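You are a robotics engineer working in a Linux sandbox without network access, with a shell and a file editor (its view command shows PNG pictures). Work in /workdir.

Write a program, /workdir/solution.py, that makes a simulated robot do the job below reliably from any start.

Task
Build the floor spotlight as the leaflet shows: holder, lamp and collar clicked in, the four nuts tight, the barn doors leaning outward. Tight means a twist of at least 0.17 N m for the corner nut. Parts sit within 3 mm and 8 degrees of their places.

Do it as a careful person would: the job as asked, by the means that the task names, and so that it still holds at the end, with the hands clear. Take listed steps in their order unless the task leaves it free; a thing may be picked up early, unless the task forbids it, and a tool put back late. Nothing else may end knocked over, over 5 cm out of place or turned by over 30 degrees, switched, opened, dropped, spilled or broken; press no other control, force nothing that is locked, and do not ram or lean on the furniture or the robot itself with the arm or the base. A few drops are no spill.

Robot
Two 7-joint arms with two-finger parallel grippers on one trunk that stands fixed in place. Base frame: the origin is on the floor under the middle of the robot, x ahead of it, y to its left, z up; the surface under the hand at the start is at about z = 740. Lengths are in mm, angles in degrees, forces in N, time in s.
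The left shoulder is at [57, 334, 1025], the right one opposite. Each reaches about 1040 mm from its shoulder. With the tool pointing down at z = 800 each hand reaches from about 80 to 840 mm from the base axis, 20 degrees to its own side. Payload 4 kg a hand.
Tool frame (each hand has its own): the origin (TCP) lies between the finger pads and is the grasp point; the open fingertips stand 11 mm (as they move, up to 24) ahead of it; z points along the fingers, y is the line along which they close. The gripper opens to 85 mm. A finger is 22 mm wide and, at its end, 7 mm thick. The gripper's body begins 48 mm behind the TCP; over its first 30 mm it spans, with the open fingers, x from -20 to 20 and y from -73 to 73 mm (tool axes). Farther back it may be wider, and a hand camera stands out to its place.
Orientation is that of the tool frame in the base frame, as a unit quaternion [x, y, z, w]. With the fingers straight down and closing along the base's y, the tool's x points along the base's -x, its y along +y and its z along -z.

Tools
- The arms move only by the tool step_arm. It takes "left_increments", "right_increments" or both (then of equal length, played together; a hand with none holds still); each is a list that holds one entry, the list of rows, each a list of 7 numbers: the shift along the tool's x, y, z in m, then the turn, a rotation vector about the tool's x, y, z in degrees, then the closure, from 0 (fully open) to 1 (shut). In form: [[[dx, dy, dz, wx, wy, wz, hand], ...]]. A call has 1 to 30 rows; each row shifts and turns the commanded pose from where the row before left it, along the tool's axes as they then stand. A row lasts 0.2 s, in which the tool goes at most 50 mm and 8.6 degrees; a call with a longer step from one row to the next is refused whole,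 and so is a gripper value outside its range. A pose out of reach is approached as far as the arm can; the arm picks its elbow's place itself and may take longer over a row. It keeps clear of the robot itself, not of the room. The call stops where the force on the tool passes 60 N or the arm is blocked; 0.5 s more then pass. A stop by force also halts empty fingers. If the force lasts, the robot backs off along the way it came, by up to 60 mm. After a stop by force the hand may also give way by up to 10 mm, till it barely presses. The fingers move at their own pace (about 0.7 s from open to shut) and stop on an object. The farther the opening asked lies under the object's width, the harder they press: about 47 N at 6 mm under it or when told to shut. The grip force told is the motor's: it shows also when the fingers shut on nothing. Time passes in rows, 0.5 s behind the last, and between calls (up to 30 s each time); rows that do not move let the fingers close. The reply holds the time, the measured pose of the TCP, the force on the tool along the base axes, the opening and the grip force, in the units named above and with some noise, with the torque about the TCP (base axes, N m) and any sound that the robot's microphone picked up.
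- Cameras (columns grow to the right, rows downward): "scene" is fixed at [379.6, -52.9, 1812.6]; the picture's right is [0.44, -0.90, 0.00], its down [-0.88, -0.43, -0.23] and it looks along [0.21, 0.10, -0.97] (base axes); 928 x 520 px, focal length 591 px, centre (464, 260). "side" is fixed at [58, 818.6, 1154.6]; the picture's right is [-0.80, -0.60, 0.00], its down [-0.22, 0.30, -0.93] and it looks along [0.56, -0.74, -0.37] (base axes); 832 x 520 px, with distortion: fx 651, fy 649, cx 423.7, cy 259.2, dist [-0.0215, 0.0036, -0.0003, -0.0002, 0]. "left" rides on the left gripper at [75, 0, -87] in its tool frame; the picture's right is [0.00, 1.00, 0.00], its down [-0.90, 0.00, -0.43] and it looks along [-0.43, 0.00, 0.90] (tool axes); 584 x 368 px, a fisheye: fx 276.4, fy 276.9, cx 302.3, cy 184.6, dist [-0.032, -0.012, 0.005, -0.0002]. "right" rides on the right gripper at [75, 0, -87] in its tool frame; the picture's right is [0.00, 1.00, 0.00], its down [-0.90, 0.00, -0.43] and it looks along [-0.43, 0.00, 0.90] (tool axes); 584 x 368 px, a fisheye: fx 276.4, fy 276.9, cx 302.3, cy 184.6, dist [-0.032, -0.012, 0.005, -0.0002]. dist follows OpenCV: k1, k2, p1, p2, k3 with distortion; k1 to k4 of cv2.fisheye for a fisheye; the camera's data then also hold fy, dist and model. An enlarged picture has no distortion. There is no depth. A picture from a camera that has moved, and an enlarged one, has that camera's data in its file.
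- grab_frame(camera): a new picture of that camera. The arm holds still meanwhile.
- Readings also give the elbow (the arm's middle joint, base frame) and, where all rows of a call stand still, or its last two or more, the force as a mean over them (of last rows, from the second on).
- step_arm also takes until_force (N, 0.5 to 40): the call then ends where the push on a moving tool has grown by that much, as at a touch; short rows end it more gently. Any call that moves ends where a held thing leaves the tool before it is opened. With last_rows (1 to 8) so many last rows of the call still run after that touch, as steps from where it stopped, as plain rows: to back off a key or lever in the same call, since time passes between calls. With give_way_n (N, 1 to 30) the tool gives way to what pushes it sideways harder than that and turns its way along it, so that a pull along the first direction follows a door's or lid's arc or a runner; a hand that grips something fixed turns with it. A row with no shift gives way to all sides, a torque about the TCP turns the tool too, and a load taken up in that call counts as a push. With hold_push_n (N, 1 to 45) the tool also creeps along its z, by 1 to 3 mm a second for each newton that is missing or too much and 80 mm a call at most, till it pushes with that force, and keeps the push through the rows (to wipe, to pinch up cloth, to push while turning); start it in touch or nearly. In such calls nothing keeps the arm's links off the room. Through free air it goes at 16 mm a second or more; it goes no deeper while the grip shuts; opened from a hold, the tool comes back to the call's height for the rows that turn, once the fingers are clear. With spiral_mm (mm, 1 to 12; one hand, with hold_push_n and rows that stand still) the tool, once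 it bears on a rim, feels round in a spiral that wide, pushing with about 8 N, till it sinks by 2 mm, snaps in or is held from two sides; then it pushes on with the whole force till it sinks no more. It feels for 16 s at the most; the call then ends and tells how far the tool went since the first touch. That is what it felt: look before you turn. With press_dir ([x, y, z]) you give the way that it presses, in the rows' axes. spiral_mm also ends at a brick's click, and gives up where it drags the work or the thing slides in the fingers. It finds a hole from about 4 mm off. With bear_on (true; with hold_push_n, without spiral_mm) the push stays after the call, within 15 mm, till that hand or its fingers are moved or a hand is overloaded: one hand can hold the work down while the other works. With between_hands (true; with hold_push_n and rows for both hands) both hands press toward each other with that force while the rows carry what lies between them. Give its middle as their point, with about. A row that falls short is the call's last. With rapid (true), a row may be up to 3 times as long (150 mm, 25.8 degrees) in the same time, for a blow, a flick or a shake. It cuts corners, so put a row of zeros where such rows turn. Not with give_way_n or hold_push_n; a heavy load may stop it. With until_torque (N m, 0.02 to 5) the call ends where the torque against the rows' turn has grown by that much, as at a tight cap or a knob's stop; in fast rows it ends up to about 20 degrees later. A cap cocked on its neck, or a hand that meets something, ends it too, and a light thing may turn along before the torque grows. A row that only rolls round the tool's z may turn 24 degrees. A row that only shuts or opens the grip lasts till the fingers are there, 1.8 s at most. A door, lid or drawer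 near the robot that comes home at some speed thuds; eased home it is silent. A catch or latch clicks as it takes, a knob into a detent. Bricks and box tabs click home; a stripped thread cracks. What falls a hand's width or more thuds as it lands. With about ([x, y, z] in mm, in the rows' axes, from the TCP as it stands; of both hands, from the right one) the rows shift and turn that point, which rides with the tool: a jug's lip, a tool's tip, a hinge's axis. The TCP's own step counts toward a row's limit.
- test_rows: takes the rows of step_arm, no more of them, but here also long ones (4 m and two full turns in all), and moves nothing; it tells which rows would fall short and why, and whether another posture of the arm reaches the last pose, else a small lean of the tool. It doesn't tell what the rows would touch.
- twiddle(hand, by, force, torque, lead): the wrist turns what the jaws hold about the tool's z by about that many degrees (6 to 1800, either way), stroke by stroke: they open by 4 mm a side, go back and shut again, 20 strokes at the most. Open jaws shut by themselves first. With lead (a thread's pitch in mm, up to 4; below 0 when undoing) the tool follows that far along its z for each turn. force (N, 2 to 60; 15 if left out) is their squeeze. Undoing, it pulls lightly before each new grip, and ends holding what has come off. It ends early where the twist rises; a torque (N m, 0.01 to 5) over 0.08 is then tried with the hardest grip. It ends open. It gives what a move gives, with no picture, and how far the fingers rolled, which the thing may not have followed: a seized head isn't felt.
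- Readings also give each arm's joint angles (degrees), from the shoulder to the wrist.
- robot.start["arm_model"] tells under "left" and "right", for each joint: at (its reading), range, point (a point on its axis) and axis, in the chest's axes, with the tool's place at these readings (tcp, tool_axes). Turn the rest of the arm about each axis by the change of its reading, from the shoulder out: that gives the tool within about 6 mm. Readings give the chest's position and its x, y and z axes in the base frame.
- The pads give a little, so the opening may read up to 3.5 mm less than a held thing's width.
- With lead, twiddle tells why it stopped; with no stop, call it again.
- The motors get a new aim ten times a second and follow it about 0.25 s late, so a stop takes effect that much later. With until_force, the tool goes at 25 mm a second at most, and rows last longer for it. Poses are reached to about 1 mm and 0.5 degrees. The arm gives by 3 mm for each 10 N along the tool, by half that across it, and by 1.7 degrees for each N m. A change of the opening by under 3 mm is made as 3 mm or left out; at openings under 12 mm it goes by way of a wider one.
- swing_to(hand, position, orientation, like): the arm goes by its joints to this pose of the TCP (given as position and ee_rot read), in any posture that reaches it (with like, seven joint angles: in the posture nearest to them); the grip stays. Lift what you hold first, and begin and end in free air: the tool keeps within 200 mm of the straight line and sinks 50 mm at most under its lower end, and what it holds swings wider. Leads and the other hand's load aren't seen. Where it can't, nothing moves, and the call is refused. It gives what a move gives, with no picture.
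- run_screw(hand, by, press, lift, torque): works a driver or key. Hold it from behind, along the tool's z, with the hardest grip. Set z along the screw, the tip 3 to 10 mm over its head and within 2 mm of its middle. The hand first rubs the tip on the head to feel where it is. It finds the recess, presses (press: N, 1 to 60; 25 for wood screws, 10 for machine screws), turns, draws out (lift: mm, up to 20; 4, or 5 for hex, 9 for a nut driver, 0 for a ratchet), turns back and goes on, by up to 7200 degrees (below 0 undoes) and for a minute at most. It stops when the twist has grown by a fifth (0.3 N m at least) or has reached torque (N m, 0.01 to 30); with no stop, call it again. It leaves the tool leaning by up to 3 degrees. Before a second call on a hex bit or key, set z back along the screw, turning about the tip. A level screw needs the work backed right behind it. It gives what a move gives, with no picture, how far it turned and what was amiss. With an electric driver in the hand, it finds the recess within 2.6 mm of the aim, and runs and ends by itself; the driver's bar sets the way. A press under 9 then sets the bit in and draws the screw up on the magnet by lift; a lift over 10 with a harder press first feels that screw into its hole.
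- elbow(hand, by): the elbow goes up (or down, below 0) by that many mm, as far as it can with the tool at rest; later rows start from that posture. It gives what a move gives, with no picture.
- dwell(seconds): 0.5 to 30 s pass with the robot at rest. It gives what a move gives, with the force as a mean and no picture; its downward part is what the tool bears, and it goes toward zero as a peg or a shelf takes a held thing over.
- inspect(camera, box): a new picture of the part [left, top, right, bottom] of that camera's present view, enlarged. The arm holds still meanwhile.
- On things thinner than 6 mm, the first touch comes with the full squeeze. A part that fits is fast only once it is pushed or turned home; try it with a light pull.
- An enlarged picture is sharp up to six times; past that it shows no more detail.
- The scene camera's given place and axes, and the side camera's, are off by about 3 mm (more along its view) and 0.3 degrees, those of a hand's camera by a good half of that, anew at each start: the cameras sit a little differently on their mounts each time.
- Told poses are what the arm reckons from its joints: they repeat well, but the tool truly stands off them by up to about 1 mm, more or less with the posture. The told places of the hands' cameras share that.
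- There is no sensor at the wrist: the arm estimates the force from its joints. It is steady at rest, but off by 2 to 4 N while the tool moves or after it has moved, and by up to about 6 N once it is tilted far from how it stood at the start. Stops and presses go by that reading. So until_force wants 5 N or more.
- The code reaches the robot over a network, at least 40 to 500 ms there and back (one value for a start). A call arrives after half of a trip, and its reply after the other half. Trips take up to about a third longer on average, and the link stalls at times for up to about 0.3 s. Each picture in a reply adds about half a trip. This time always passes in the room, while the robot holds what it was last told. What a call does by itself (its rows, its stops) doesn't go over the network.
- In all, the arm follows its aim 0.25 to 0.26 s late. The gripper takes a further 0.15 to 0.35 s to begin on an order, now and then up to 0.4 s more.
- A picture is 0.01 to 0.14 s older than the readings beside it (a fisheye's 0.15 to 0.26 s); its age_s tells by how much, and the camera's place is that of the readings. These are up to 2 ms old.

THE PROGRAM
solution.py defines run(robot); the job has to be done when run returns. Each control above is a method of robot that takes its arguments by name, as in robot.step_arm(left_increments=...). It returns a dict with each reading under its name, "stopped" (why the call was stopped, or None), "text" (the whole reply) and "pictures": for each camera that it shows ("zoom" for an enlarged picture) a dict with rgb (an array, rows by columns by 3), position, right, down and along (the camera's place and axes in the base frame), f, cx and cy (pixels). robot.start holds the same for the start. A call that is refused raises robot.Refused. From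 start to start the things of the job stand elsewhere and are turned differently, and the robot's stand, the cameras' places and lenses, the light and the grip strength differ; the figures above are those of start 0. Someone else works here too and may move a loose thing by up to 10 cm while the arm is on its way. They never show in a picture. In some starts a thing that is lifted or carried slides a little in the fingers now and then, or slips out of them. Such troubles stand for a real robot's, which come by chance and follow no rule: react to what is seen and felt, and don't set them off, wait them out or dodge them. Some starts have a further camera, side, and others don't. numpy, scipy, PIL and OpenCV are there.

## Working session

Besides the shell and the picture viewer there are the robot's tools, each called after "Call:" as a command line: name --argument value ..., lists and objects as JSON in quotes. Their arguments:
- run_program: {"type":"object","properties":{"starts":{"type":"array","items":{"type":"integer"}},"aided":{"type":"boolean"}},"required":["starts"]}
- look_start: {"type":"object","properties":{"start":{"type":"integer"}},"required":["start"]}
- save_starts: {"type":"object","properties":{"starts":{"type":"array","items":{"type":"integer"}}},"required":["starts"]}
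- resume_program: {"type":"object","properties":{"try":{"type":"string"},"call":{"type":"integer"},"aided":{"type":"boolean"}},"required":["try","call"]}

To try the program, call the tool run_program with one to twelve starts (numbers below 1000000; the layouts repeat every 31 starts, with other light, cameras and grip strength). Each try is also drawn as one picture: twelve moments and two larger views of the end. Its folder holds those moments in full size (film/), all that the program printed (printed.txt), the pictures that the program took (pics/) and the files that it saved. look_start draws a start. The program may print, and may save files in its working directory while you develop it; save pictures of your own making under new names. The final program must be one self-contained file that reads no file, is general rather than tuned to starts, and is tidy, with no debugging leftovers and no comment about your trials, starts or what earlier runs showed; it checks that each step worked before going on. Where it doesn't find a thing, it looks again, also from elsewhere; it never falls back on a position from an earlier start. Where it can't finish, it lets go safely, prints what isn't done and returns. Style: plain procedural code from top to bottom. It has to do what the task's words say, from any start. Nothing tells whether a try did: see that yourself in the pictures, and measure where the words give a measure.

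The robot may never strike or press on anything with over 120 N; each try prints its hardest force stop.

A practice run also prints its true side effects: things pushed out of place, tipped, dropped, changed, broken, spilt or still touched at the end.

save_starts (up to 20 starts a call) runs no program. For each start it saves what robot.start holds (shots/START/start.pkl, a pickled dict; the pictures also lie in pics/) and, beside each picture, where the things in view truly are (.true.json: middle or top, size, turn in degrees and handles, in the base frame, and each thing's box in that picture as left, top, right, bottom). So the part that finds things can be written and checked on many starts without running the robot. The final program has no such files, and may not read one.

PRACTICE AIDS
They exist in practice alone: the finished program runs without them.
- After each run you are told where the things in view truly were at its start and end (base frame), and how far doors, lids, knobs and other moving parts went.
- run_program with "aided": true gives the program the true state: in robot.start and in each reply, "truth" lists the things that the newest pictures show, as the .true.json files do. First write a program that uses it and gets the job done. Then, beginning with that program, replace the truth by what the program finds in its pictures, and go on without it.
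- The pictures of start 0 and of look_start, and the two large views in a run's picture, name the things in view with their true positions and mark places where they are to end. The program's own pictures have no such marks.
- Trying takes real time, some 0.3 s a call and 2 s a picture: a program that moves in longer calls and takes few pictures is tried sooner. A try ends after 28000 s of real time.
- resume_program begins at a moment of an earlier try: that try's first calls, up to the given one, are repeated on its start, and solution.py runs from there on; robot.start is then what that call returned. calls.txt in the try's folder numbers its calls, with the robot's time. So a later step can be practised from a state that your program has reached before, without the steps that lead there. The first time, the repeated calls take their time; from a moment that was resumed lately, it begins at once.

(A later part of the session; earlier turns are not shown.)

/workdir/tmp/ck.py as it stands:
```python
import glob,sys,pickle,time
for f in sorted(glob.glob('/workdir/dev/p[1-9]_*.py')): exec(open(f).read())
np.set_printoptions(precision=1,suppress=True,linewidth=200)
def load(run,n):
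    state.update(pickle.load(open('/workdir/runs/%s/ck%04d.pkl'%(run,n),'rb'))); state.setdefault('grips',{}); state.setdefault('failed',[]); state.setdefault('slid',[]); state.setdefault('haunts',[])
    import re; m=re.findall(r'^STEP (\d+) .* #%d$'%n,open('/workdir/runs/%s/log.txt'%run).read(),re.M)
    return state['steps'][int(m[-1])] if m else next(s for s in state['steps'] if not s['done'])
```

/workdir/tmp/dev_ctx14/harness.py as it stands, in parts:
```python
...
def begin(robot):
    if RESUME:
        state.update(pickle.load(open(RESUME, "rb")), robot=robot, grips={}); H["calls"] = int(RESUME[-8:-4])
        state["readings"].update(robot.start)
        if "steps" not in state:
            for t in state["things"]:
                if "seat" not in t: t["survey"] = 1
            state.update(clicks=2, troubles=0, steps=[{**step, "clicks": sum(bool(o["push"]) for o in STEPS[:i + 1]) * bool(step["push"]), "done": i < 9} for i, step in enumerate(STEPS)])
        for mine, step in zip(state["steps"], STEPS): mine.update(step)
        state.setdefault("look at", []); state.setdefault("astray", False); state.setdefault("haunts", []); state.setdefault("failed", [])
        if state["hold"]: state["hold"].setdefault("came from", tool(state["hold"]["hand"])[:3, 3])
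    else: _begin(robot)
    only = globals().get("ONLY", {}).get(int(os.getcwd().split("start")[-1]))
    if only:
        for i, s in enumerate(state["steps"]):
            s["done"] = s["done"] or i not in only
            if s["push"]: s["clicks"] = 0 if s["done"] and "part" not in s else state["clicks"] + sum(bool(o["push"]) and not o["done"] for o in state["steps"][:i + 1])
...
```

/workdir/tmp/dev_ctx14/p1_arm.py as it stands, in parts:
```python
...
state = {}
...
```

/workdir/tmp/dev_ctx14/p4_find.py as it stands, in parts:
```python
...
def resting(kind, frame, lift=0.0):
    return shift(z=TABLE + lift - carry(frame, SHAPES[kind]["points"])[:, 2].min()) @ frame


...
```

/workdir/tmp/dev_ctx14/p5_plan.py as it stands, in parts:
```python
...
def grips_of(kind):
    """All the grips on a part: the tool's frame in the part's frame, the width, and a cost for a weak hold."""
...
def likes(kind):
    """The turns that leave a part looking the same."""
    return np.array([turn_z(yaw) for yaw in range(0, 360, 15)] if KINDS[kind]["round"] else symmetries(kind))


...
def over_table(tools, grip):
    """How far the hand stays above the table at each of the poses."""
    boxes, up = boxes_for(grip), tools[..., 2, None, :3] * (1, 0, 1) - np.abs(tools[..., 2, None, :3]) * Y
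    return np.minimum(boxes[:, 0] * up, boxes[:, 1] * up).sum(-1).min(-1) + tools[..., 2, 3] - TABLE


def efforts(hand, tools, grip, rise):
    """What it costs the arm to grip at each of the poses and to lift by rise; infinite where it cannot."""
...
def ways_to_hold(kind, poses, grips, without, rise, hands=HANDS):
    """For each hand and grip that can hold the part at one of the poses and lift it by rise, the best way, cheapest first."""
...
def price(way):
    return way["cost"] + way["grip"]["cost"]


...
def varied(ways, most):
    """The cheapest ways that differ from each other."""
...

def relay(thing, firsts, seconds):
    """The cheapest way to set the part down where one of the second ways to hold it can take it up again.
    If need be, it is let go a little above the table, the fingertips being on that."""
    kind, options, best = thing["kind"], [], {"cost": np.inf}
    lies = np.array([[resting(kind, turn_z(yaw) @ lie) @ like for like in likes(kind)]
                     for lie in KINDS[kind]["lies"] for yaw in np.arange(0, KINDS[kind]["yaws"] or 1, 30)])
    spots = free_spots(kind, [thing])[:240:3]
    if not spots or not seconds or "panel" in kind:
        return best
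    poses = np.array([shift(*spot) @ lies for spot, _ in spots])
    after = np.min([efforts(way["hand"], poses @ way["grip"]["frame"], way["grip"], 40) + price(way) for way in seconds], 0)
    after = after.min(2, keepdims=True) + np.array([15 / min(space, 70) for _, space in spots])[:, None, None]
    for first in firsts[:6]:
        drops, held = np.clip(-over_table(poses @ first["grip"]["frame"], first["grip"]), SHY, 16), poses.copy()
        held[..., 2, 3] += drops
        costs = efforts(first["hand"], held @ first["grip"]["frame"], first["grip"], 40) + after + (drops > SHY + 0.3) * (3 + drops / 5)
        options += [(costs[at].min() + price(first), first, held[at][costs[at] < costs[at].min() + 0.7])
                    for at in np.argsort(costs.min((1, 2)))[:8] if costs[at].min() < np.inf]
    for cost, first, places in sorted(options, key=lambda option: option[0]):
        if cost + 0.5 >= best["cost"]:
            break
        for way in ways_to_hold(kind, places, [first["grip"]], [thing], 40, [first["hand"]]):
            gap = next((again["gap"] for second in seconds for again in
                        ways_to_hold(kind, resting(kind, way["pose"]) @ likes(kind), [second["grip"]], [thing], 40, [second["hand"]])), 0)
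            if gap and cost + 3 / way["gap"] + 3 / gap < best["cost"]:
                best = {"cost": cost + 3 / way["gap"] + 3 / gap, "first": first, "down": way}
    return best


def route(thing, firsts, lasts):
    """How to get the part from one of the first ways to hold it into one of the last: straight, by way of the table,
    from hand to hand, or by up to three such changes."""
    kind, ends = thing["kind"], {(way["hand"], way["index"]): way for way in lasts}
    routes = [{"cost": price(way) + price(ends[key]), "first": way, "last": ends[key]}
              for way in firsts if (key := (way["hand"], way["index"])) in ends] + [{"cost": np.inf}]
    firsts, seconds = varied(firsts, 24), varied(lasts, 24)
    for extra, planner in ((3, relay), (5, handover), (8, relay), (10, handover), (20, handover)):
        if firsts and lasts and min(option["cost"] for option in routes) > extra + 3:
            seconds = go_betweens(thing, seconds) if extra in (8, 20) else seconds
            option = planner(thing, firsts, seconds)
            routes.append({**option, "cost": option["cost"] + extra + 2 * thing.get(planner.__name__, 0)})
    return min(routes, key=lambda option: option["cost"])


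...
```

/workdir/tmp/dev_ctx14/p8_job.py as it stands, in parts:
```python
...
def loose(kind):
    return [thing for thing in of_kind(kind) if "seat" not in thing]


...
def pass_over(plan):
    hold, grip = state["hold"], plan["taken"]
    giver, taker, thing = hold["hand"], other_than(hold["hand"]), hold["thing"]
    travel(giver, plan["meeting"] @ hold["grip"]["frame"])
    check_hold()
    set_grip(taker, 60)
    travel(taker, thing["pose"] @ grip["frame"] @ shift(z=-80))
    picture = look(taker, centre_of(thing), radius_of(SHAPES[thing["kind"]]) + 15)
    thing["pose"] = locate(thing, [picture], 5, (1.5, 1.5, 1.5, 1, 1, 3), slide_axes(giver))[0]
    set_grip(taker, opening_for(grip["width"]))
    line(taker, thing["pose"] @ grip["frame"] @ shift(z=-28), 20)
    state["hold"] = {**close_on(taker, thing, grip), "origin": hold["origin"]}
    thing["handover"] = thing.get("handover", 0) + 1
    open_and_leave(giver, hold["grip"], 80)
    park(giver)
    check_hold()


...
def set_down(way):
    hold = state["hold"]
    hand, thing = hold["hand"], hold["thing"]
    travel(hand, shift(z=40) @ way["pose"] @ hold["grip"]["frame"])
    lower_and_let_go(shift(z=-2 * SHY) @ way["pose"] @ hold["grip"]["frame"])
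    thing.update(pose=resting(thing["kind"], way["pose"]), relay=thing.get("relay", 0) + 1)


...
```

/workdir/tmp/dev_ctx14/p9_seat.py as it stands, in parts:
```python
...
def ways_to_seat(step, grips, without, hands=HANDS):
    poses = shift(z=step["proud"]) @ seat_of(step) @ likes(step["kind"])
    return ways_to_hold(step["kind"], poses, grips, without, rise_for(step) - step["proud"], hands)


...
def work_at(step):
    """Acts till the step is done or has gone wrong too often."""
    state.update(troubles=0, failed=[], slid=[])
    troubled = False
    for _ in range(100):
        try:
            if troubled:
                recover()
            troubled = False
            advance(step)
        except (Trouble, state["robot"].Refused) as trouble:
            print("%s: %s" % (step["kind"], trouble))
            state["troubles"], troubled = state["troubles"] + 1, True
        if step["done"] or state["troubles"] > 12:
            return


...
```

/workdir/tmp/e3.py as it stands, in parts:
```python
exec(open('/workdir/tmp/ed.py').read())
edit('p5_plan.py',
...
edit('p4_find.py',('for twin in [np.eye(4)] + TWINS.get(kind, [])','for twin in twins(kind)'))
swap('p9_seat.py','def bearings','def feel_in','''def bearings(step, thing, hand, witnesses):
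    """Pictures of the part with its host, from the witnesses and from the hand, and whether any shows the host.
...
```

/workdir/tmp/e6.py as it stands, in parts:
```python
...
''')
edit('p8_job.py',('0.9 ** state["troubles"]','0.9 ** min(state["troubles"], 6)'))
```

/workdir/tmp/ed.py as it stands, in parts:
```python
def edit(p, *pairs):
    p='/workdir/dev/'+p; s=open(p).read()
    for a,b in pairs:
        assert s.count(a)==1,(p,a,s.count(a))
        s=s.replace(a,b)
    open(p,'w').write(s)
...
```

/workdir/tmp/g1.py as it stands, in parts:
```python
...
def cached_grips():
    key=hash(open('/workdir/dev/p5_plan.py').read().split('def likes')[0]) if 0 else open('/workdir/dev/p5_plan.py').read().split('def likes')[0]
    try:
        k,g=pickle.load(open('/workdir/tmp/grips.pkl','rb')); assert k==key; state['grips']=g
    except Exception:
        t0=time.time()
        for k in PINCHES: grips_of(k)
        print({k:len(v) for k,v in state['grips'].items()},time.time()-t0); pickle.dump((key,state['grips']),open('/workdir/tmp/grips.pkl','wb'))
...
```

```bash
cd /workdir && export OMP_NUM_THREADS=1 OPENBLAS_NUM_THREADS=1 && cat > tmp/a8.py <<'E'
exec(open('/workdir/tmp/ck.py').read())
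step=load('046_start324',201); th=loose('lamp')[0]; k='lamp'
F=ways_to_hold(k,th['pose']@likes(k),grips_of(k),[th],40); L=ways_to_seat(step,grips_of(k),[th])
S=varied(L,24); r=relay(th,varied(F,24),S); print(r['cost']); P=resting(k,r['down']['pose']); print(P, th['pose'], r['down']['pose'],sep='\n')
for w in S:
    e=efforts(w['hand'],P@likes(k)@w['grip']['frame'],w['grip'],40); e2=efforts(w['hand'],th['pose']@likes(k)@w['grip']['frame'],w['grip'],40)
    print(w['hand'],w['index'],round(price(w),1),e,e2,over_table(P@likes(k)@w['grip']['frame'],w['grip']),over_table(th['pose']@likes(k)@w['grip']['frame'],w['grip']),[round(a['gap'],1) for a in ways_to_hold(k,P@likes(k),[w['grip']],[th],40,[w['hand']])])
E
python3 tmp/a8.py; grep -n "def laid_flat" -A12 dev/*.py | head -30; grep -n "def resting" -A10 dev/p*.py; grep -n '"lamp"' dev/p3_parts.py
```

```text
5.4777627994394855
[[  1.    0.    0.  500. ]
 [  0.    0.   -1.  520. ]
 [  0.    1.    0.  747.4]
 [  0.    0.    0.    1. ]]
[[ -0.3   1.   -0.  501.2]
 [ -0.   -0.   -1.  519.3]
 [ -1.   -0.3   0.  747.1]
 [  0.    0.    0.    1. ]]
[[  1.    0.    0.  500. ]
 [  0.    0.   -1.  520. ]
 [  0.    1.    0.  750.4]
 [  0.    0.    0.    1. ]]
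left 1 1.3 [inf inf inf inf inf inf inf inf inf inf inf inf inf inf inf inf inf inf inf inf inf inf inf inf] [inf inf inf inf inf inf inf inf inf inf inf inf inf inf inf inf inf inf inf inf inf inf inf inf] [ -57.6  -61.   -74.9  -87.3  -94.4 -100.1  -98.6 -100.1  -94.4  -87.3  -74.9  -61.   -57.6  -61.   -67.7  -70.3  -67.7  -59.9  -53.6  -59.9  -67.7  -70.3  -67.7  -61. ] [ -59.9  -53.7  -59.9  -67.6  -70.3  -67.7  -61.2  -57.8  -61.2  -74.9  -87.3  -94.4 -100.2  -98.7 -100.2  -94.5  -87.3  -74.9  -61.2  -57.8  -61.2  -67.6  -70.3  -67.7] []
right 1 1.3 [inf inf inf inf inf inf inf inf inf inf inf inf inf inf inf inf inf inf inf inf inf inf inf inf] [inf inf inf inf inf inf inf inf inf inf inf inf inf inf inf inf inf inf inf inf inf inf inf inf] [ -57.6  -61.   -74.9  -87.3  -94.4 -100.1  -98.6 -100.1  -94.4  -87.3  -74.9  -61.   -57.6  -61.   -67.7  -70.3  -67.7  -59.9  -53.6  -59.9  -67.7  -70.3  -67.7  -61. ] [ -59.9  -53.7  -59.9  -67.6  -70.3  -67.7  -61.2  -57.8  -61.2  -74.9  -87.3  -94.4 -100.2  -98.7 -100.2  -94.5  -87.3  -74.9  -61.2  -57.8  -61.2  -67.6  -70.3  -67.7] []
left 237 1.3 [inf inf inf inf inf inf inf inf inf inf inf inf inf inf inf inf inf inf inf inf inf inf inf inf] [inf inf inf inf inf inf inf inf inf inf inf inf inf inf inf inf inf inf inf inf inf inf inf inf] [ -57.6  -61.   -67.7  -70.3  -67.7  -59.9  -53.6  -59.9  -67.7  -70.3  -67.7  -61.   -57.6  -61.   -74.9  -87.3  -94.4 -100.1  -98.6 -100.1  -94.4  -87.3  -74.9  -61. ] [-100.2  -98.7 -100.2  -94.5  -87.3  -74.9  -61.2  -57.8  -61.2  -67.6  -70.3  -67.7  -59.9  -53.7  -59.9  -67.6  -70.3  -67.7  -61.2  -57.8  -61.2  -74.9  -87.3  -94.4] []
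right 237 1.3 [inf inf inf inf inf inf inf inf inf inf inf inf inf inf inf inf inf inf inf inf inf inf inf inf] [inf inf inf inf inf inf inf inf inf inf inf inf inf inf inf inf inf inf inf inf inf inf inf inf] [ -57.6  -61.   -67.7  -70.3  -67.7  -59.9  -53.6  -59.9  -67.7  -70.3  -67.7  -61.   -57.6  -61.   -74.9  -87.3  -94.4 -100.1  -98.6 -100.1  -94.4  -87.3  -74.9  -61. ] [-100.2  -98.7 -100.2  -94.5  -87.3  -74.9  -61.2  -57.8  -61.2  -67.6  -70.3  -67.7  -59.9  -53.7  -59.9  -67.6  -70.3  -67.7  -61.2  -57.8  -61.2  -74.9  -87.3  -94.4] []
right 84 2.5 [inf inf inf inf inf inf inf inf inf inf inf inf inf inf inf inf inf inf 1.5 inf inf inf inf inf] [inf 1.5 inf inf inf inf inf inf inf inf inf inf inf inf inf inf inf inf inf inf inf inf inf inf] [ -57.6 -108.7 -162.  -203.7 -231.  -242.  -236.1 -242.  -231.  -203.7 -162.  -108.7  -57.6  -53.   -44.3  -32.   -17.1   -3.5    1.6   -3.5  -17.1  -32.   -44.3  -53. ] [  -3.6    1.4   -3.6  -17.3  -32.2  -44.4  -53.1  -57.8 -108.2 -161.5 -203.2 -230.5 -241.6 -235.7 -241.6 -230.6 -203.3 -161.7 -108.4  -57.8  -53.2  -44.5  -32.2  -17.3] []
right 320 2.5 [inf inf inf inf inf inf inf inf inf inf inf inf inf inf inf inf inf inf inf inf inf inf inf inf] [inf inf inf inf inf inf inf inf inf inf inf inf inf inf inf inf inf inf inf inf inf inf inf inf] [ -57.6 -108.7 -162.  -203.7 -231.  -242.  -236.1 -242.  -231.  -203.7 -162.  -108.7  -57.6  -53.   -44.3  -34.2  -36.3  -35.3  -31.5  -35.3  -36.3  -34.2  -44.3  -53. ] [ -35.3  -31.5  -35.3  -36.2  -34.2  -44.4  -53.1  -57.8 -108.2 -161.5 -203.2 -230.5 -241.6 -235.7 -241.6 -230.6 -203.3 -161.7 -108.4  -57.8  -53.2  -44.5  -34.2  -36.2] []
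left 84 2.5 [inf inf inf inf inf inf inf inf inf inf inf inf inf inf inf inf inf inf 5.2 inf inf inf inf inf] [inf 5.2 inf inf inf inf inf inf inf inf inf inf inf inf inf inf inf inf inf inf inf inf inf inf] [ -57.6 -108.7 -162.  -203.7 -231.  -242.  -236.1 -242.  -231.  -203.7 -162.  -108.7  -57.6  -53.   -44.3  -32.   -17.1   -3.5    1.6   -3.5  -17.1  -32.   -44.3  -53. ] [  -3.6    1.4   -3.6  -17.3  -32.2  -44.4  -53.1  -57.8 -108.2 -161.5 -203.2 -230.5 -241.6 -235.7 -241.6 -230.6 -203.3 -161.7 -108.4  -57.8  -53.2  -44.5  -32.2  -17.3] []
left 320 2.6 [inf inf inf inf inf inf inf inf inf inf inf inf inf inf inf inf inf inf inf inf inf inf inf inf] [inf inf inf inf inf inf inf inf inf inf inf inf inf inf inf inf inf inf inf inf inf inf inf inf] [ -57.6 -108.7 -162.  -203.7 -231.  -242.  -236.1 -242.  -231.  -203.7 -162.  -108.7  -57.6  -53.   -44.3  -34.2  -36.3  -35.3  -31.5  -35.3  -36.3  -34.2  -44.3  -53. ] [ -35.3  -31.5  -35.3  -36.2  -34.2  -44.4  -53.1  -57.8 -108.2 -161.5 -203.2 -230.5 -241.6 -235.7 -241.6 -230.6 -203.3 -161.7 -108.4  -57.8  -53.2  -44.5  -34.2  -36.2] []
right 11 2.8 [inf inf inf inf inf inf inf inf inf inf inf inf inf inf inf inf inf inf inf inf inf inf inf inf] [inf inf inf inf inf inf inf inf inf inf inf inf inf inf inf inf inf inf inf inf inf inf inf inf] [ -57.6  -53.9  -46.1  -36.9  -39.5  -38.9  -35.2  -38.9  -39.5  -36.9  -46.1  -53.9  -57.6 -107.8 -160.1 -201.  -227.7 -238.4 -232.4 -238.4 -227.7 -201.  -160.1 -107.8] [-238.  -232.  -238.  -227.4 -200.7 -159.8 -107.5  -57.8  -54.1  -46.3  -36.8  -39.5  -38.9  -35.2  -38.9  -39.5  -36.8  -46.3  -54.1  -57.8 -107.2 -159.6 -200.6 -227.3] []
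left 247 2.8 [inf inf inf inf inf inf inf inf inf inf inf inf inf inf inf inf inf inf inf inf inf inf inf inf] [inf inf inf inf inf inf inf inf inf inf inf inf inf inf inf inf inf inf inf inf inf inf inf inf] [ -57.6  -53.9  -46.1  -34.7  -20.3   -7.1   -2.1   -7.1  -20.3  -34.7  -46.1  -53.9  -57.6 -107.8 -160.1 -201.  -227.7 -238.4 -232.4 -238.4 -227.7 -201.  -160.1 -107.8] [-238.  -232.  -238.  -227.4 -200.7 -159.8 -107.5  -57.8  -54.1  -46.3  -34.9  -20.5   -7.2   -2.4   -7.2  -20.5  -34.8  -46.3  -54.1  -57.8 -107.2 -159.6 -200.6 -227.3] []
right 247 2.8 [inf inf inf inf inf inf inf inf inf inf inf inf inf inf inf inf inf inf inf inf inf inf inf inf] [inf inf inf inf inf inf inf inf inf inf inf inf inf inf inf inf inf inf inf inf inf inf inf inf] [ -57.6  -53.9  -46.1  -34.7  -20.3   -7.1   -2.1   -7.1  -20.3  -34.7  -46.1  -53.9  -57.6 -107.8 -160.1 -201.  -227.7 -238.4 -232.4 -238.4 -227.7 -201.  -160.1 -107.8] [-238.  -232.  -238.  -227.4 -200.7 -159.8 -107.5  -57.8  -54.1  -46.3  -34.9  -20.5   -7.2   -2.4   -7.2  -20.5  -34.8  -46.3  -54.1  -57.8 -107.2 -159.6 -200.6 -227.3] []
left 11 2.9 [inf inf inf inf inf inf inf inf inf inf inf inf inf inf inf inf inf inf inf inf inf inf inf inf] [inf inf inf inf inf inf inf inf inf inf inf inf inf inf inf inf inf inf inf inf inf inf inf inf] [ -57.6  -53.9  -46.1  -36.9  -39.5  -38.9  -35.2  -38.9  -39.5  -36.9  -46.1  -53.9  -57.6 -107.8 -160.1 -201.  -227.7 -238.4 -232.4 -238.4 -227.7 -201.  -160.1 -107.8] [-238.  -232.  -238.  -227.4 -200.7 -159.8 -107.5  -57.8  -54.1  -46.3  -36.8  -39.5  -38.9  -35.2  -38.9  -39.5  -36.8  -46.3  -54.1  -57.8 -107.2 -159.6 -200.6 -227.3] []
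left 12 3.9 [inf inf inf inf inf inf inf inf inf inf inf inf inf inf inf inf inf inf inf inf inf inf inf inf] [inf inf inf inf inf inf inf inf inf inf inf inf inf inf inf inf inf inf inf inf inf inf inf inf] [ -57.6 -106.2 -157.1 -196.8 -222.5 -232.6 -226.4 -232.6 -222.5 -196.8 -157.1 -106.2  -57.6  -55.5  -49.1  -38.9  -25.5  -12.9   -8.1  -12.9  -25.5  -38.9  -49.1  -55.5] [ -13.    -8.4  -13.   -25.7  -39.   -49.3  -55.6  -57.7 -105.7 -156.6 -196.3 -222.1 -232.2 -226.  -232.2 -222.2 -196.4 -156.8 -105.9  -57.8  -55.7  -49.3  -39.1  -25.7] []
right 248 3.9 [inf inf inf inf inf inf inf inf inf inf inf inf inf inf inf inf inf inf inf inf inf inf inf inf] [inf inf inf inf inf inf inf inf inf inf inf inf inf inf inf inf inf inf inf inf inf inf inf inf] [ -57.6 -106.2 -157.1 -196.8 -222.5 -232.6 -226.4 -232.6 -222.5 -196.8 -157.1 -106.2  -57.6  -55.5  -49.1  -41.1  -44.7  -44.7  -41.2  -44.7  -44.7  -41.1  -49.1  -55.5] [ -44.7  -41.2  -44.7  -44.6  -41.1  -49.3  -55.6  -57.7 -105.7 -156.6 -196.3 -222.1 -232.2 -226.  -232.2 -222.2 -196.4 -156.8 -105.9  -57.8  -55.7  -49.3  -41.   -44.6] []
right 12 4.0 [inf inf inf inf inf inf inf inf inf inf inf inf inf inf inf inf inf inf inf inf inf inf inf inf] [inf inf inf inf inf inf inf inf inf inf inf inf inf inf inf inf inf inf inf inf inf inf inf inf] [ -57.6 -106.2 -157.1 -196.8 -222.5 -232.6 -226.4 -232.6 -222.5 -196.8 -157.1 -106.2  -57.6  -55.5  -49.1  -38.9  -25.5  -12.9   -8.1  -12.9  -25.5  -38.9  -49.1  -55.5] [ -13.    -8.4  -13.   -25.7  -39.   -49.3  -55.6  -57.7 -105.7 -156.6 -196.3 -222.1 -232.2 -226.  -232.2 -222.2 -196.4 -156.8 -105.9  -57.8  -55.7  -49.3  -39.1  -25.7] []
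left 248 4.0 [inf inf inf inf inf inf inf inf inf inf inf inf inf inf inf inf inf inf inf inf inf inf inf inf] [inf inf inf inf inf inf inf inf inf inf inf inf inf inf inf inf inf inf inf inf inf inf inf inf] [ -57.6 -106.2 -157.1 -196.8 -222.5 -232.6 -226.4 -232.6 -222.5 -196.8 -157.1 -106.2  -57.6  -55.5  -49.1  -41.1  -44.7  -44.7  -41.2  -44.7  -44.7  -41.1  -49.1  -55.5] [ -44.7  -41.2  -44.7  -44.6  -41.1  -49.3  -55.6  -57.7 -105.7 -156.6 -196.3 -222.1 -232.2 -226.  -232.2 -222.2 -196.4 -156.8 -105.9  -57.8  -55.7  -49.3  -41.   -44.6] []
left 440 8.7 [4.3 inf inf inf inf inf inf inf inf inf inf inf inf inf inf inf inf inf inf inf inf inf inf inf] [inf inf inf inf inf inf inf 4.2 inf inf inf inf inf inf inf inf inf inf inf inf inf inf inf inf] [   0.5   -4.   -11.8  -24.8  -35.6  -43.5  -51.9  -62.2 -121.6 -173.5 -213.  -237.5 -245.3 -263.9 -264.  -245.6 -210.  -159.6 -107.9  -62.7  -50.7  -37.1  -20.5   -5.8] [-159.3 -107.5  -62.3  -50.9  -37.3  -20.7   -5.9    0.2   -4.3  -11.9  -24.9  -35.7  -43.6  -52.1  -62.2 -121.1 -173.  -212.5 -237.  -244.9 -263.5 -263.7 -245.3 -209.7] []
right 204 8.7 [inf inf inf inf inf inf inf inf inf inf inf inf inf inf inf inf inf inf inf inf inf inf inf inf] [inf inf inf inf inf inf inf inf inf inf inf inf inf inf inf inf inf inf inf inf inf inf inf inf] [ -28.   -25.7  -21.2  -24.8  -35.6  -43.5  -51.9  -62.2 -121.6 -173.5 -213.  -237.5 -245.3 -263.9 -264.  -245.6 -210.  -159.6 -107.9  -62.7  -52.2  -48.3  -44.9  -38. ] [-159.3 -107.5  -62.3  -52.1  -48.3  -44.9  -38.   -28.   -25.7  -21.2  -24.9  -35.7  -43.6  -52.1  -62.2 -121.1 -173.  -212.5 -237.  -244.9 -263.5 -263.7 -245.3 -209.7] []
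right 440 8.7 [inf inf inf inf inf inf inf inf inf inf inf inf inf inf inf inf inf inf inf inf inf inf inf inf] [inf inf inf inf inf inf inf inf inf inf inf inf inf inf inf inf inf inf inf inf inf inf inf inf] [   0.5   -4.   -11.8  -24.8  -35.6  -43.5  -51.9  -62.2 -121.6 -173.5 -213.  -237.5 -245.3 -263.9 -264.  -245.6 -210.  -159.6 -107.9  -62.7  -50.7  -37.1  -20.5   -5.8] [-159.3 -107.5  -62.3  -50.9  -37.3  -20.7   -5.9    0.2   -4.3  -11.9  -24.9  -35.7  -43.6  -52.1  -62.2 -121.1 -173.  -212.5 -237.  -244.9 -263.5 -263.7 -245.3 -209.7] []
left 422 8.8 [inf inf inf inf inf inf inf inf inf inf inf inf inf inf inf inf inf inf inf inf inf inf inf inf] [inf inf inf inf inf inf inf inf inf inf inf inf inf inf inf inf inf inf inf inf inf inf inf inf] [   0.5   -5.8  -20.5  -37.1  -50.7  -62.7 -107.9 -159.6 -210.  -245.6 -264.  -263.9 -245.3 -237.5 -213.  -173.5 -121.6  -62.2  -51.9  -43.5  -35.6  -24.8  -11.8   -4. ] [ -62.3  -52.1  -43.6  -35.7  -24.9  -12.    -4.3    0.2   -5.8  -20.7  -37.3  -50.9  -62.1 -107.3 -159.1 -209.6 -245.2 -263.6 -263.5 -245.  -237.1 -212.6 -173.2 -121.3] []
right 422 8.8 [1.5 inf inf inf inf inf inf inf inf inf inf inf inf inf inf inf inf inf inf inf inf inf inf inf] [inf inf inf inf inf inf inf 1.5 inf inf inf inf inf inf inf inf inf inf inf inf inf inf inf inf] [   0.5   -5.8  -20.5  -37.1  -50.7  -62.7 -107.9 -159.6 -210.  -245.6 -264.  -263.9 -245.3 -237.5 -213.  -173.5 -121.6  -62.2  -51.9  -43.5  -35.6  -24.8  -11.8   -4. ] [ -62.3  -52.1  -43.6  -35.7  -24.9  -12.    -4.3    0.2   -5.8  -20.7  -37.3  -50.9  -62.1 -107.3 -159.1 -209.6 -245.2 -263.6 -263.5 -245.  -237.1 -212.6 -173.2 -121.3] [4.9]
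right 186 8.8 [inf inf inf inf inf inf inf inf inf inf inf inf inf inf inf inf inf inf inf inf inf inf inf inf] [inf inf inf inf inf inf inf inf inf inf inf inf inf inf inf inf inf inf inf inf inf inf inf inf] [ -28.   -38.   -44.9  -48.3  -52.2  -62.7 -107.9 -159.6 -210.  -245.6 -264.  -263.9 -245.3 -237.5 -213.  -173.5 -121.6  -62.2  -51.9  -43.5  -35.6  -24.8  -21.2  -25.7] [ -62.3  -52.1  -43.6  -35.7  -24.9  -21.2  -25.7  -27.9  -37.9  -44.9  -48.3  -52.   -62.1 -107.3 -159.1 -209.6 -245.2 -263.6 -263.5 -245.  -237.1 -212.6 -173.2 -121.3] []
left 204 8.9 [inf inf inf inf inf inf inf inf inf inf inf inf inf inf inf inf inf inf inf inf inf inf inf inf] [inf inf inf inf inf inf inf inf inf inf inf inf inf inf inf inf inf inf inf inf inf inf inf inf] [ -28.   -25.7  -21.2  -24.8  -35.6  -43.5  -51.9  -62.2 -121.6 -173.5 -213.  -237.5 -245.3 -263.9 -264.  -245.6 -210.  -159.6 -107.9  -62.7  -52.2  -48.3  -44.9  -38. ] [-159.3 -107.5  -62.3  -52.1  -48.3  -44.9  -38.   -28.   -25.7  -21.2  -24.9  -35.7  -43.6  -52.1  -62.2 -121.1 -173.  -212.5 -237.  -244.9 -263.5 -263.7 -245.3 -209.7] []
left 186 9.1 [inf inf inf inf inf inf inf inf inf inf inf inf inf inf inf inf inf inf inf inf inf inf inf inf] [inf inf inf inf inf inf inf inf inf inf inf inf inf inf inf inf inf inf inf inf inf inf inf inf] [ -28.   -38.   -44.9  -48.3  -52.2  -62.7 -107.9 -159.6 -210.  -245.6 -264.  -263.9 -245.3 -237.5 -213.  -173.5 -121.6  -62.2  -51.9  -43.5  -35.6  -24.8  -21.2  -25.7] [ -62.3  -52.1  -43.6  -35.7  -24.9  -21.2  -25.7  -27.9  -37.9  -44.9  -48.3  -52.   -62.1 -107.3 -159.1 -209.6 -245.2 -263.6 -263.5 -245.  -237.1 -212.6 -173.2 -121.3] []
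dev/p4_find.py:114:def laid_flat(kind, pose):
dev/p4_find.py-115-    """The pose, set exactly on the table if the thing is seen to lie flat on it."""
dev/p4_find.py-116-    middle = shift(*middle_of(SHAPES[kind]))
dev/p4_find.py-117-    for lie in KINDS[kind]["lies"]:
dev/p4_find.py-118-        flat = pose @ middle @ turn_onto(lie[2, :3], pose[2, :3]) @ inv(middle)
dev/p4_find.py-119-        if angle_between(lie[2, :3], pose[2, :3]) < 3 and -4 < (flat - resting(kind, flat))[2, 3] < 2:
dev/p4_find.py-120-            return resting(kind, flat)
dev/p4_find.py-121-    return pose
dev/p4_find.py-122-
dev/p4_find.py-123-
dev/p4_find.py-124-def usual_lies(kind):
dev/p4_find.py-125-    step = np.degrees(1.6 * slack_of(kind) / radius_of(SHAPES[kind]))
dev/p4_find.py-126-    return [resting(kind, turn_z(yaw) @ lie, KINDS[kind]["lift"])
dev/p4_find.py:110:def resting(kind, frame, lift=0.0):
dev/p4_find.py-111-    return shift(z=TABLE + lift - carry(frame, SHAPES[kind]["points"])[:, 2].min()) @ frame
dev/p4_find.py-112-
dev/p4_find.py-113-
dev/p4_find.py-114-def laid_flat(kind, pose):
dev/p4_find.py-115-    """The pose, set exactly on the table if the thing is seen to lie flat on it."""
dev/p4_find.py-116-    middle = shift(*middle_of(SHAPES[kind]))
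dev/p4_find.py-117-    for lie in KINDS[kind]["lies"]:
dev/p4_find.py-118-        flat = pose @ middle @ turn_onto(lie[2, :3], pose[2, :3]) @ inv(middle)
dev/p4_find.py-119-        if angle_between(lie[2, :3], pose[2, :3]) < 3 and -4 < (flat - resting(kind, flat))[2, 3] < 2:
dev/p4_find.py-120-            return resting(kind, flat)
70:    "lamp": lathe([(5.5, 0), (6.5, 1), (6.5, 16), (7.5, 16), (7.5, 38), (1.8, 43)], 24),
113:    "lamp": kind_of(YELLOW, 0, lies=(turn_x(90),), yaws=360, least=0.38),
133:    paint = shape["skin"][{"chassis": z < 8.1, "lamp": z > 18, "stocked rack": (z < 30) & (np.abs(x) < 36),
137:    bare = paint if kind in ("leaf", "lamp") else paint[~hidden(Z * 2000, paint, shape)]
155:    + step_of("lamp", "holder", shift(z=FLOOR + 13.5), 10.5, proud=2.4, push=(43, 0), sag=4) \
```

```bash
cd /workdir && export OMP_NUM_THREADS=1 OPENBLAS_NUM_THREADS=1 && cat > tmp/e8.py <<'E'
exec(open('/workdir/tmp/ed.py').read())
edit('p5_plan.py',
('''            gap = next((again["gap"] for second in seconds for again in
                        ways_to_hold(kind, resting(kind, way["pose"]) @ likes(kind), [second["grip"]], [thing], 40, [second["hand"]])), 0)
            if gap and cost + 3 / way["gap"] + 3 / gap < best["cost"]:
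                best = {"cost": cost + 3 / way["gap"] + 3 / gap, "first": first, "down": way}
    return best
''','''            total = cost + 3 / way["gap"] + hindrance(thing, resting(kind, way["pose"]), seconds)
            if total < best["cost"]:
                best = {"cost": total, "first": first, "down": way}
    return best
'''),
('''def relay(thing, firsts, seconds):
''','''def hindrance(thing, pose, ways):
    """What the things about it add to the cost of taking the part up from that pose in one of the ways."""
    poses = pose @ likes(thing["kind"])
    hopes = np.array([efforts(way["hand"], poses @ way["grip"]["frame"], way["grip"], 40).min() + price(way) for way in ways])
    for way in (ways[at] for at in np.argsort(hopes) if hopes[at] < np.inf):
        for again in ways_to_hold(thing["kind"], poses, [way["grip"]], [thing], 40, [way["hand"]]):
            return again["cost"] + price(way) - hopes.min()
    return np.inf


def relay(thing, firsts, seconds):
'''),
('''2 * thing.get(planner.__name__, 0)})''','''2 * state["changes"].count(planner.__name__)})'''),
('''    from hand to hand, or by up to three such changes."""''','''    from hand to hand, or by up to three such changes. A change costs more each time that it is made in one step."""'''))
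edit('p8_job.py',
('''    thing["handover"] = thing.get("handover", 0) + 1
''','''    state["changes"].append("handover")
'''),
('''    thing.update(pose=resting(thing["kind"], way["pose"]), relay=thing.get("relay", 0) + 1)
''','''    thing["pose"] = resting(thing["kind"], way["pose"])
    state["changes"].append("relay")
'''))
edit('p9_seat.py',('state.update(troubles=0, failed=[], slid=[])','state.update(troubles=0, failed=[], slid=[], changes=[])'))
E
python3 tmp/e8.py; sed -i "s/state.setdefault('slid',\[\]);/state.setdefault('slid',[]); state.setdefault('changes',[]);/" tmp/ck.py; grep -n "slid" tmp/g1.py tmp/a3.py; sed -i 's/state.setdefault("failed", \[\])/state.setdefault("failed", []); state.setdefault("changes", [])/' dev/harness.py;  python3 tmp/g9.py 046/324:201 046/324:212; cat tmp/g1.py
```

```text
tmp/g1.py:6:    state['failed']=[]; state['slid']=[]; state['troubles']=0; state['haunts']=[]
tmp/g1.py:10:    if 'slide' in r: return 'SLIDE%.0f/c%.0f'%(norm(r['slide']),r['cost']-20)
tmp/a3.py:11:        load(run,int(m.group(1))); step=state['steps'][n]; state.update(troubles=1,failed=[],slid=[],hold=None)
tmp/a3.py:29:        elif 'slide' in plan: story.append('slide%.0f(%.0f,%.0f)'%(plan['cost']-20,*plan['slide'][:2])); th['pose']=shift(*plan['slide'])@th['pose']; state['slid'].append(plan['slide'])
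046/324:201 5.8 first:l L17 w13 g25 gc1.2 taken w15 3.4s
046/324:212 7.1 first:l L180 w15 g0 gc0.4 down:l L1 w15 g25 gc0.4  1.4s
1356 780 [3, 4, 9, 11, 30, 31, 32, 51, 55, 56, 57, 58, 59, 60, 61, 62, 63, 64, 65, 66, 67, 68]
import glob,sys
for f in sorted(glob.glob('/workdir/dev/p[1-9]_*.py'))+['/workdir/dev/dbg.py']: exec(open(f).read())
state['grips']={}; state['shoulder']={h:np.array([60,330*SIDE[h],1024.8]) for h in HANDS}; state['hold']=None
def setup(i):
    _,state['things'],_,state['table']=pickle.load(open(f'/workdir/tmp/s{i}.pkl','rb'))
    state['failed']=[]; state['slid']=[]; state['troubles']=0; state['haunts']=[]
    for t in state['things']: t['pose']=laid_flat(t['kind'],t['pose']) if t['kind'] in KINDS else t['pose']
    state['chassis']=of_kind('chassis')[0]; state['chassis']['seat']=np.eye(4); state['things'].append({'kind':'studs','pose':state['chassis']['pose'],'seat':np.eye(4)})
def desc(r):
    if 'slide' in r: return 'SLIDE%.0f/c%.0f'%(norm(r['slide']),r['cost']-20)
    f=r['first']; t=angle_between((f['pose']@f['grip']['frame'])[:3,2],-Z)
    return '%s%s%.0f/w%.0f/g%.0f/c%.0f'%(f['hand'][0],'D' if 'last' in r else 'R' if 'down' in r else 'H',t,f['grip']['width'],f['gap'],r['cost'])
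def why(step,t):
    k=step['kind']
    if not ways_to_seat(step,grips_of(k),[t]): return 'NOSEAT'
    return 'NONE' if ways_to_hold(k,[t['pose']@l for l in likes(k)],grips_of(k),[t],40) else 'NOPICK'
def seat(step,t): t.update(pose=seat_of(step),seat=step['seat'])
def upto(i,n):
    setup(i)
    for step in STEPS[:n]:
        if loose(step['kind']): seat(step,loose(step['kind'])[0])
def cached_grips():
    key=hash(open('/workdir/dev/p5_plan.py').read().split('def likes')[0]) if 0 else open('/workdir/dev/p5_plan.py').read().split('def likes')[0]
    try:
        k,g=pickle.load(open('/workdir/tmp/grips.pkl','rb')); assert k==key; state['grips']=g
    except Exception:
        t0=time.time()
        for k in PINCHES: grips_of(k)
        print({k:len(v) for k,v in state['grips'].items()},time.time()-t0); pickle.dump((key,state['grips']),open('/workdir/tmp/grips.pkl','wb'))
cached_grips()
if __name__=='__main__':
  for i in map(int,sys.argv[1:]):
    setup(i); out=[]; t0=time.time()
    for step in STEPS:
        k=step['kind']
        if not loose(k): continue
        r,t=plan_for(step)
        if t is None:
            t=loose(k)[0]; out.append(k[:4]+':'+why(step,t)+str(centre_of(t).round().astype(int))+'t%.0f'%angle_between(t['pose'][:3,2],Z))
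        elif 'last' not in r or r['cost']>4.5: out.append(k[:4]+':'+desc(r))
        seat(step,t)
    print(i,' '.join(out),int(time.time()-t0),flush=True)
```

```bash
cd /workdir && grep -E "lack [0-9]{3,}" runs/04[1-6]*/log.txt runs/03[6-9]*/log.txt | cut -c1-200; grep -n -B12 -A8 "lack 6549" runs/044_start338/log.txt | grep -v "line \|locate" | cut -c1-200
```

```text
runs/044_start316/log.txt:   travel right [660.6 -54.2 960.2] ways 8 lack 190 err [0.4 -0.3 -0.1] [0.1 -0.2 0.0] q [ -9  62 -12  71 -72  78  86] 7s
runs/044_start338/log.txt:   travel right [696.1 -130.7 959.3] ways 6 lack 6549 err [-0.4 0.4 0.1] [0.0 -0.0 0.1] q [-11  83 -24  22 -52 104  61] 6s
runs/046_start315/log.txt:   travel right [540.7 22.5 843.1] ways 12 lack 4149 err [-0.1 0.1 0.0] [0.3 0.1 0.0] q [  70   64    8  114  114   72 -136] 14s
runs/046_start315/log.txt:   travel right [541.2 21.8 860.0] ways 11 lack 3244 err [-0.6 0.9 -0.1] [0.1 -0.0 0.1] q [  73   62   13  114  113   68 -136] 14s
runs/046_start315/log.txt:   travel left [558.9 -64.2 929.8] ways 9 lack 19148 err [-0.3 -0.8 -0.7] [-0.0 0.1 0.0] q [ 77  65  20  73  64  76 -87] 6s
runs/046_start320/log.txt:   travel right [608.8 -7.4 960.5] ways 8 lack 519 err [0.4 0.4 0.4] [0.1 -0.0 -0.0] q [ -4  66 -15  63 -63  86  81] 7s
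runs/046_start329/log.txt:   travel left [197.0 706.0 960.0] ways 9 lack 141 err [-1.1 -0.3 0.6] [-0.1 0.2 0.0] q [-78  18 -10 102   4  61  -4] 9s
runs/036_start152/log.txt:   travel right [694.7 -129.0 959.3] ways 6 lack 6736 err [-0.5 -0.5 -0.1] [-0.1 -0.1 0.1] q [-11  82 -18  24 -57 105  63] 6s
runs/036_start153/log.txt:   travel right [625.4 -68.2 915.4] ways 25 lack 148 err [-0.2 0.6 0.3] [0.0 -0.2 -0.1] q [ 23  48  -4  56   4  75 -28] 4s
runs/037_start192/log.txt:   travel right [704.7 -48.3 960.1] ways 8 lack 3729 err [-0.2 0.2 0.4] [-0.3 -0.2 0.3] q [ -7  87 -51  18 -27  96  54] 9s
runs/038_start227/log.txt:   travel right [609.0 -7.9 960.8] ways 8 lack 474 err [0.2 0.8 0.5] [0.4 0.1 -0.2] q [ -1  65  -8  63 -69  89  83] 7s
runs/038_start238/log.txt:   travel left [503.6 -48.7 1000.6] ways 8 lack 6451 err [-0.9 0.3 0.5] [-0.2 -0.2 -0.1] q [  67   27    9  123  118   43 -107] 12s
261-   shut left 2.7 F [1.3 0.0 0.6]
263-STEP 4 louvred panel #275
264-  plan 0.0 last:left lean0 w3 gap16 gc0.7  0.0s
265-  > put_home #275 t392 real494
266-   travel left [653.0 34.8 976.3] ways 1 lack 0 err [0.1 -0.9 -0.6] [-0.1 0.1 0.1] q [ 23  57 -16  28  13  95  67] 4s
267-  > call_witness #277 t396 real500
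268-   travel right [522.7 -99.0 1084.1] ways 1 lack 0 err [-0.5 0.1 -0.2] [-0.1 -0.0 0.1] q [-31   8 -47 115 -51  23  73] 5s
271-   elbow right [-11.3, 82.8, -23.6, 21.8, -51.9, 104.5, 61.2]
272:   travel right [696.1 -130.7 959.3] ways 6 lack 6549 err [-0.4 0.4 0.1] [0.0 -0.0 0.1] q [-11  83 -24  22 -52 104  61] 6s
276-  > feel_in #291 t414 real530
278-   #293 t418 step_arm {'until_force': 8} [653.0 34.1 946.1] F [2.8 -0.8 -0.2] w 2.7 
```

```bash
cd /workdir && sed -i "s/state\['slid'\]=\[\];/state['slid']=[]; state['changes']=[];/" tmp/g1.py; sed -i 's/slid=\[\],hold/slid=[],changes=[],hold/' tmp/a3.py; grep -n -B14 -A6 "lack 4149" runs/046_start315/log.txt | grep -v "line \|locate" | cut -c1-200; echo; grep -n -B14 -A22 "lack 19148" runs/046_start315/log.txt | grep -v "line \|locate" | cut -c1-200; echo;  grep -n -B10 -A2 "lack 519" runs/046_start320/log.txt | grep -v "line \|locate" | cut -c1-200; echo;  grep -n -B10 -A2 "lack 6451" runs/038_start238/log.txt | grep -v "line \|locate" | cut -c1-200; echo;  grep -n -B10 -A2 "lack 141" runs/046_start329/log.txt | grep -v "line \|locate" | cut -c1-200; cat runs/04[46]*/log.txt | grep -oE "lack [0-9]+" | awk '{b=$2<4?0:$2<10?1:$2<30?2:$2<100?3:4; c[b]++} END{for(i=0;i<5;i++)print i,c[i]}'
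```

```text
50-  > put_home #69 t99 real127
51-   travel left [706.5 21.2 919.7] ways 1 lack 0 err [0.4 -0.3 0.4] [-0.0 -0.1 0.1] q [ 32  60  18  31 -12  82 -31] 8s
55-   #78 t115 step_arm {'until_force': 10} [704.8 21.5 829.8] F [1.7 -0.8 3.8] w 24.1 
58-  > call_witness #80 t116 real159
59-   elbow right [-14.7, 81.1, -11.6, 48.5, -65.3, 86.5, 83.3]
60-   travel right [708.1 -144.9 843.1] ways 3 lack 0 err [0.5 -0.0 0.9] [0.0 0.1 -0.1] q [-15  81 -12  48 -65  86  83] 7s
63-   elbow right [69.6, 63.8, 8.5, 113.5, 114.2, 71.7, -135.8]
64:   travel right [540.7 22.5 843.1] ways 12 lack 4149 err [-0.1 0.1 0.0] [0.3 0.1 0.0] q [  70   64    8  114  114   72 -136] 14s
68-  > feel_in #96 t144 real210
70-   #98 t147 step_arm {'until_force': 8} [705.7 20.8 816.1] F [0.7 -0.4 2.6] w 24.1 

944-   shut right 82.1 F [-1.9 1.1 -1.5]
947-STEP 14 collar #1258
948-  plan 0.0 last:right lean8 w82 gap10 gc0.9  0.0s
949-  > put_home #1258 t1989 real3078
950-   travel right [639.0 12.4 913.1] ways 1 lack 0 err [-0.2 -0.1 0.8] [0.1 0.2 0.1] q [ 29  51  -6  52   9  70 -29] 6s
954-   #1266 t2000 step_arm {'until_force': 10} [702.5 19.3 911.4] F [-0.9 2.0 -1.7] w 82.1 stops so far: 1, the hardest at 77 N
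957-  > call_witness #1268 t2001 real3095
958:   travel left [558.9 -64.2 929.8] ways 9 lack 19148 err [-0.3 -0.8 -0.7] [-0.0 0.1 0.0] q [ 77  65  20  73  64  76 -87] 6s
961-   travel left [549.8 19.5 972.1] ways 1 lack 0 err [-0.3 0.1 -1.1] [-0.0 0.1 -0.1] q [  72   34   22  120  108   41 -111] 3s
965-  > feel_in #1281 t2016 real3118
967-   #1283 t2020 step_arm {'until_force': 8} [703.1 19.2 897.2] F [-2.0 0.4 0.6] w 82.1 stops so far: 1, the hardest at 77 N
970-   #1285 t2023 step_arm {'until_force': 6} [703.2 19.8 886.7] F [-1.9 1.1 -0.2] w 82.1 stops so far: 1, the hardest at 77 N | stopped in row 11 (right hand): the force on the tool changed by as mu
972-  > check_seat #1287 t2026 real3137
977-STEP 14 collar #1291
978-  > click_in #1291 t2028 real3141
979-   travel right [197.0 -706.0 960.0] ways 1 lack 0 err [-1.5 -0.3 -0.5] [0.0 0.3 -0.0] q [-60  18  13 103  -4  60   5] 9s
980-   travel left [704.9 20.6 922.0] ways 2 lack 0 err [-0.3 1.0 -1.4] [0.3 -0.1 -0.0] q [24 67 -8 15  7 95 12] 5s

394-STEP 7 plain panel #407
395-  plan 0.0 last:left lean0 w3 gap16 gc0.7  0.0s
396-  > put_home #407 t540 real709
397-   travel left [566.6 151.7 976.4] ways 1 lack 0 err [-1.1 -0.1 0.7] [-0.2 -0.1 -0.0] q [ 10  35 -17  72  10  75  60] 3s
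398-  > call_witness #409 t542 real713
399-   travel right [473.5 -4.9 1085.2] ways 1 lack 0 err [0.8 -0.5 0.8] [0.0 0.1 -0.2] q [-19  10 -47 113 -50  25 120] 7s
402-   elbow right [-4.2, 65.8, -15.3, 62.7, -63.3, 85.9, 81.3]
403:   travel right [608.8 -7.4 960.5] ways 8 lack 519 err [0.4 0.4 0.4] [0.1 -0.0 -0.0] q [ -4  66 -15  63 -63  86  81] 7s

456-STEP 7 plain panel #414
457-  plan 0.0 last:right lean0 w3 gap17 gc0.7  0.0s
458-  > put_home #414 t631 real884
459-   travel right [652.4 -90.6 975.7] ways 1 lack 0 err [0.5 -1.1 -0.5] [0.0 0.5 -0.4] q [22 51  1 40 -1 89 67] 3s
460-  > call_witness #416 t634 real888
461-   elbow left [-7.5, 81.0, -24.0, 27.0, -52.3, 98.2, 62.3]
463-   travel left [695.7 73.1 958.3] ways 1 lack 0 err [-0.3 -0.1 -0.6] [-0.2 -0.0 -0.0] q [ -8  82 -24  26 -52  99  62] 8s
466:   travel left [503.6 -48.7 1000.6] ways 8 lack 6451 err [-0.9 0.3 0.5] [-0.2 -0.2 -0.1] q [  67   27    9  123  118   43 -107] 12s

810-   #975 t1420 step_arm {'until_force': 6} [730.4 -30.3 892.8] F [-0.7 0.1 -2.1] w 22.1 stopped in row 11 (right hand): the force on the tool changed by as much as was asked; the commanded pose now
812-  > check_seat #977 t1422 real1935
817-STEP 10 nut #981
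818-  > tighten #981 t1425 real1939
819:   travel left [197.0 706.0 960.0] ways 9 lack 141 err [-1.1 -0.3 0.6] [-0.1 0.2 0.0] q [-78  18 -10 102   4  61  -4] 9s
820-   travel right [728.4 -32.0 921.3] ways 1 lack 0 err [0.1 0.1 0.4] [0.0 0.0 0.3] q [ 22  65  -9  20   8  88 131] 5s
0 4366
1 6
2 
3 2
4 7
```

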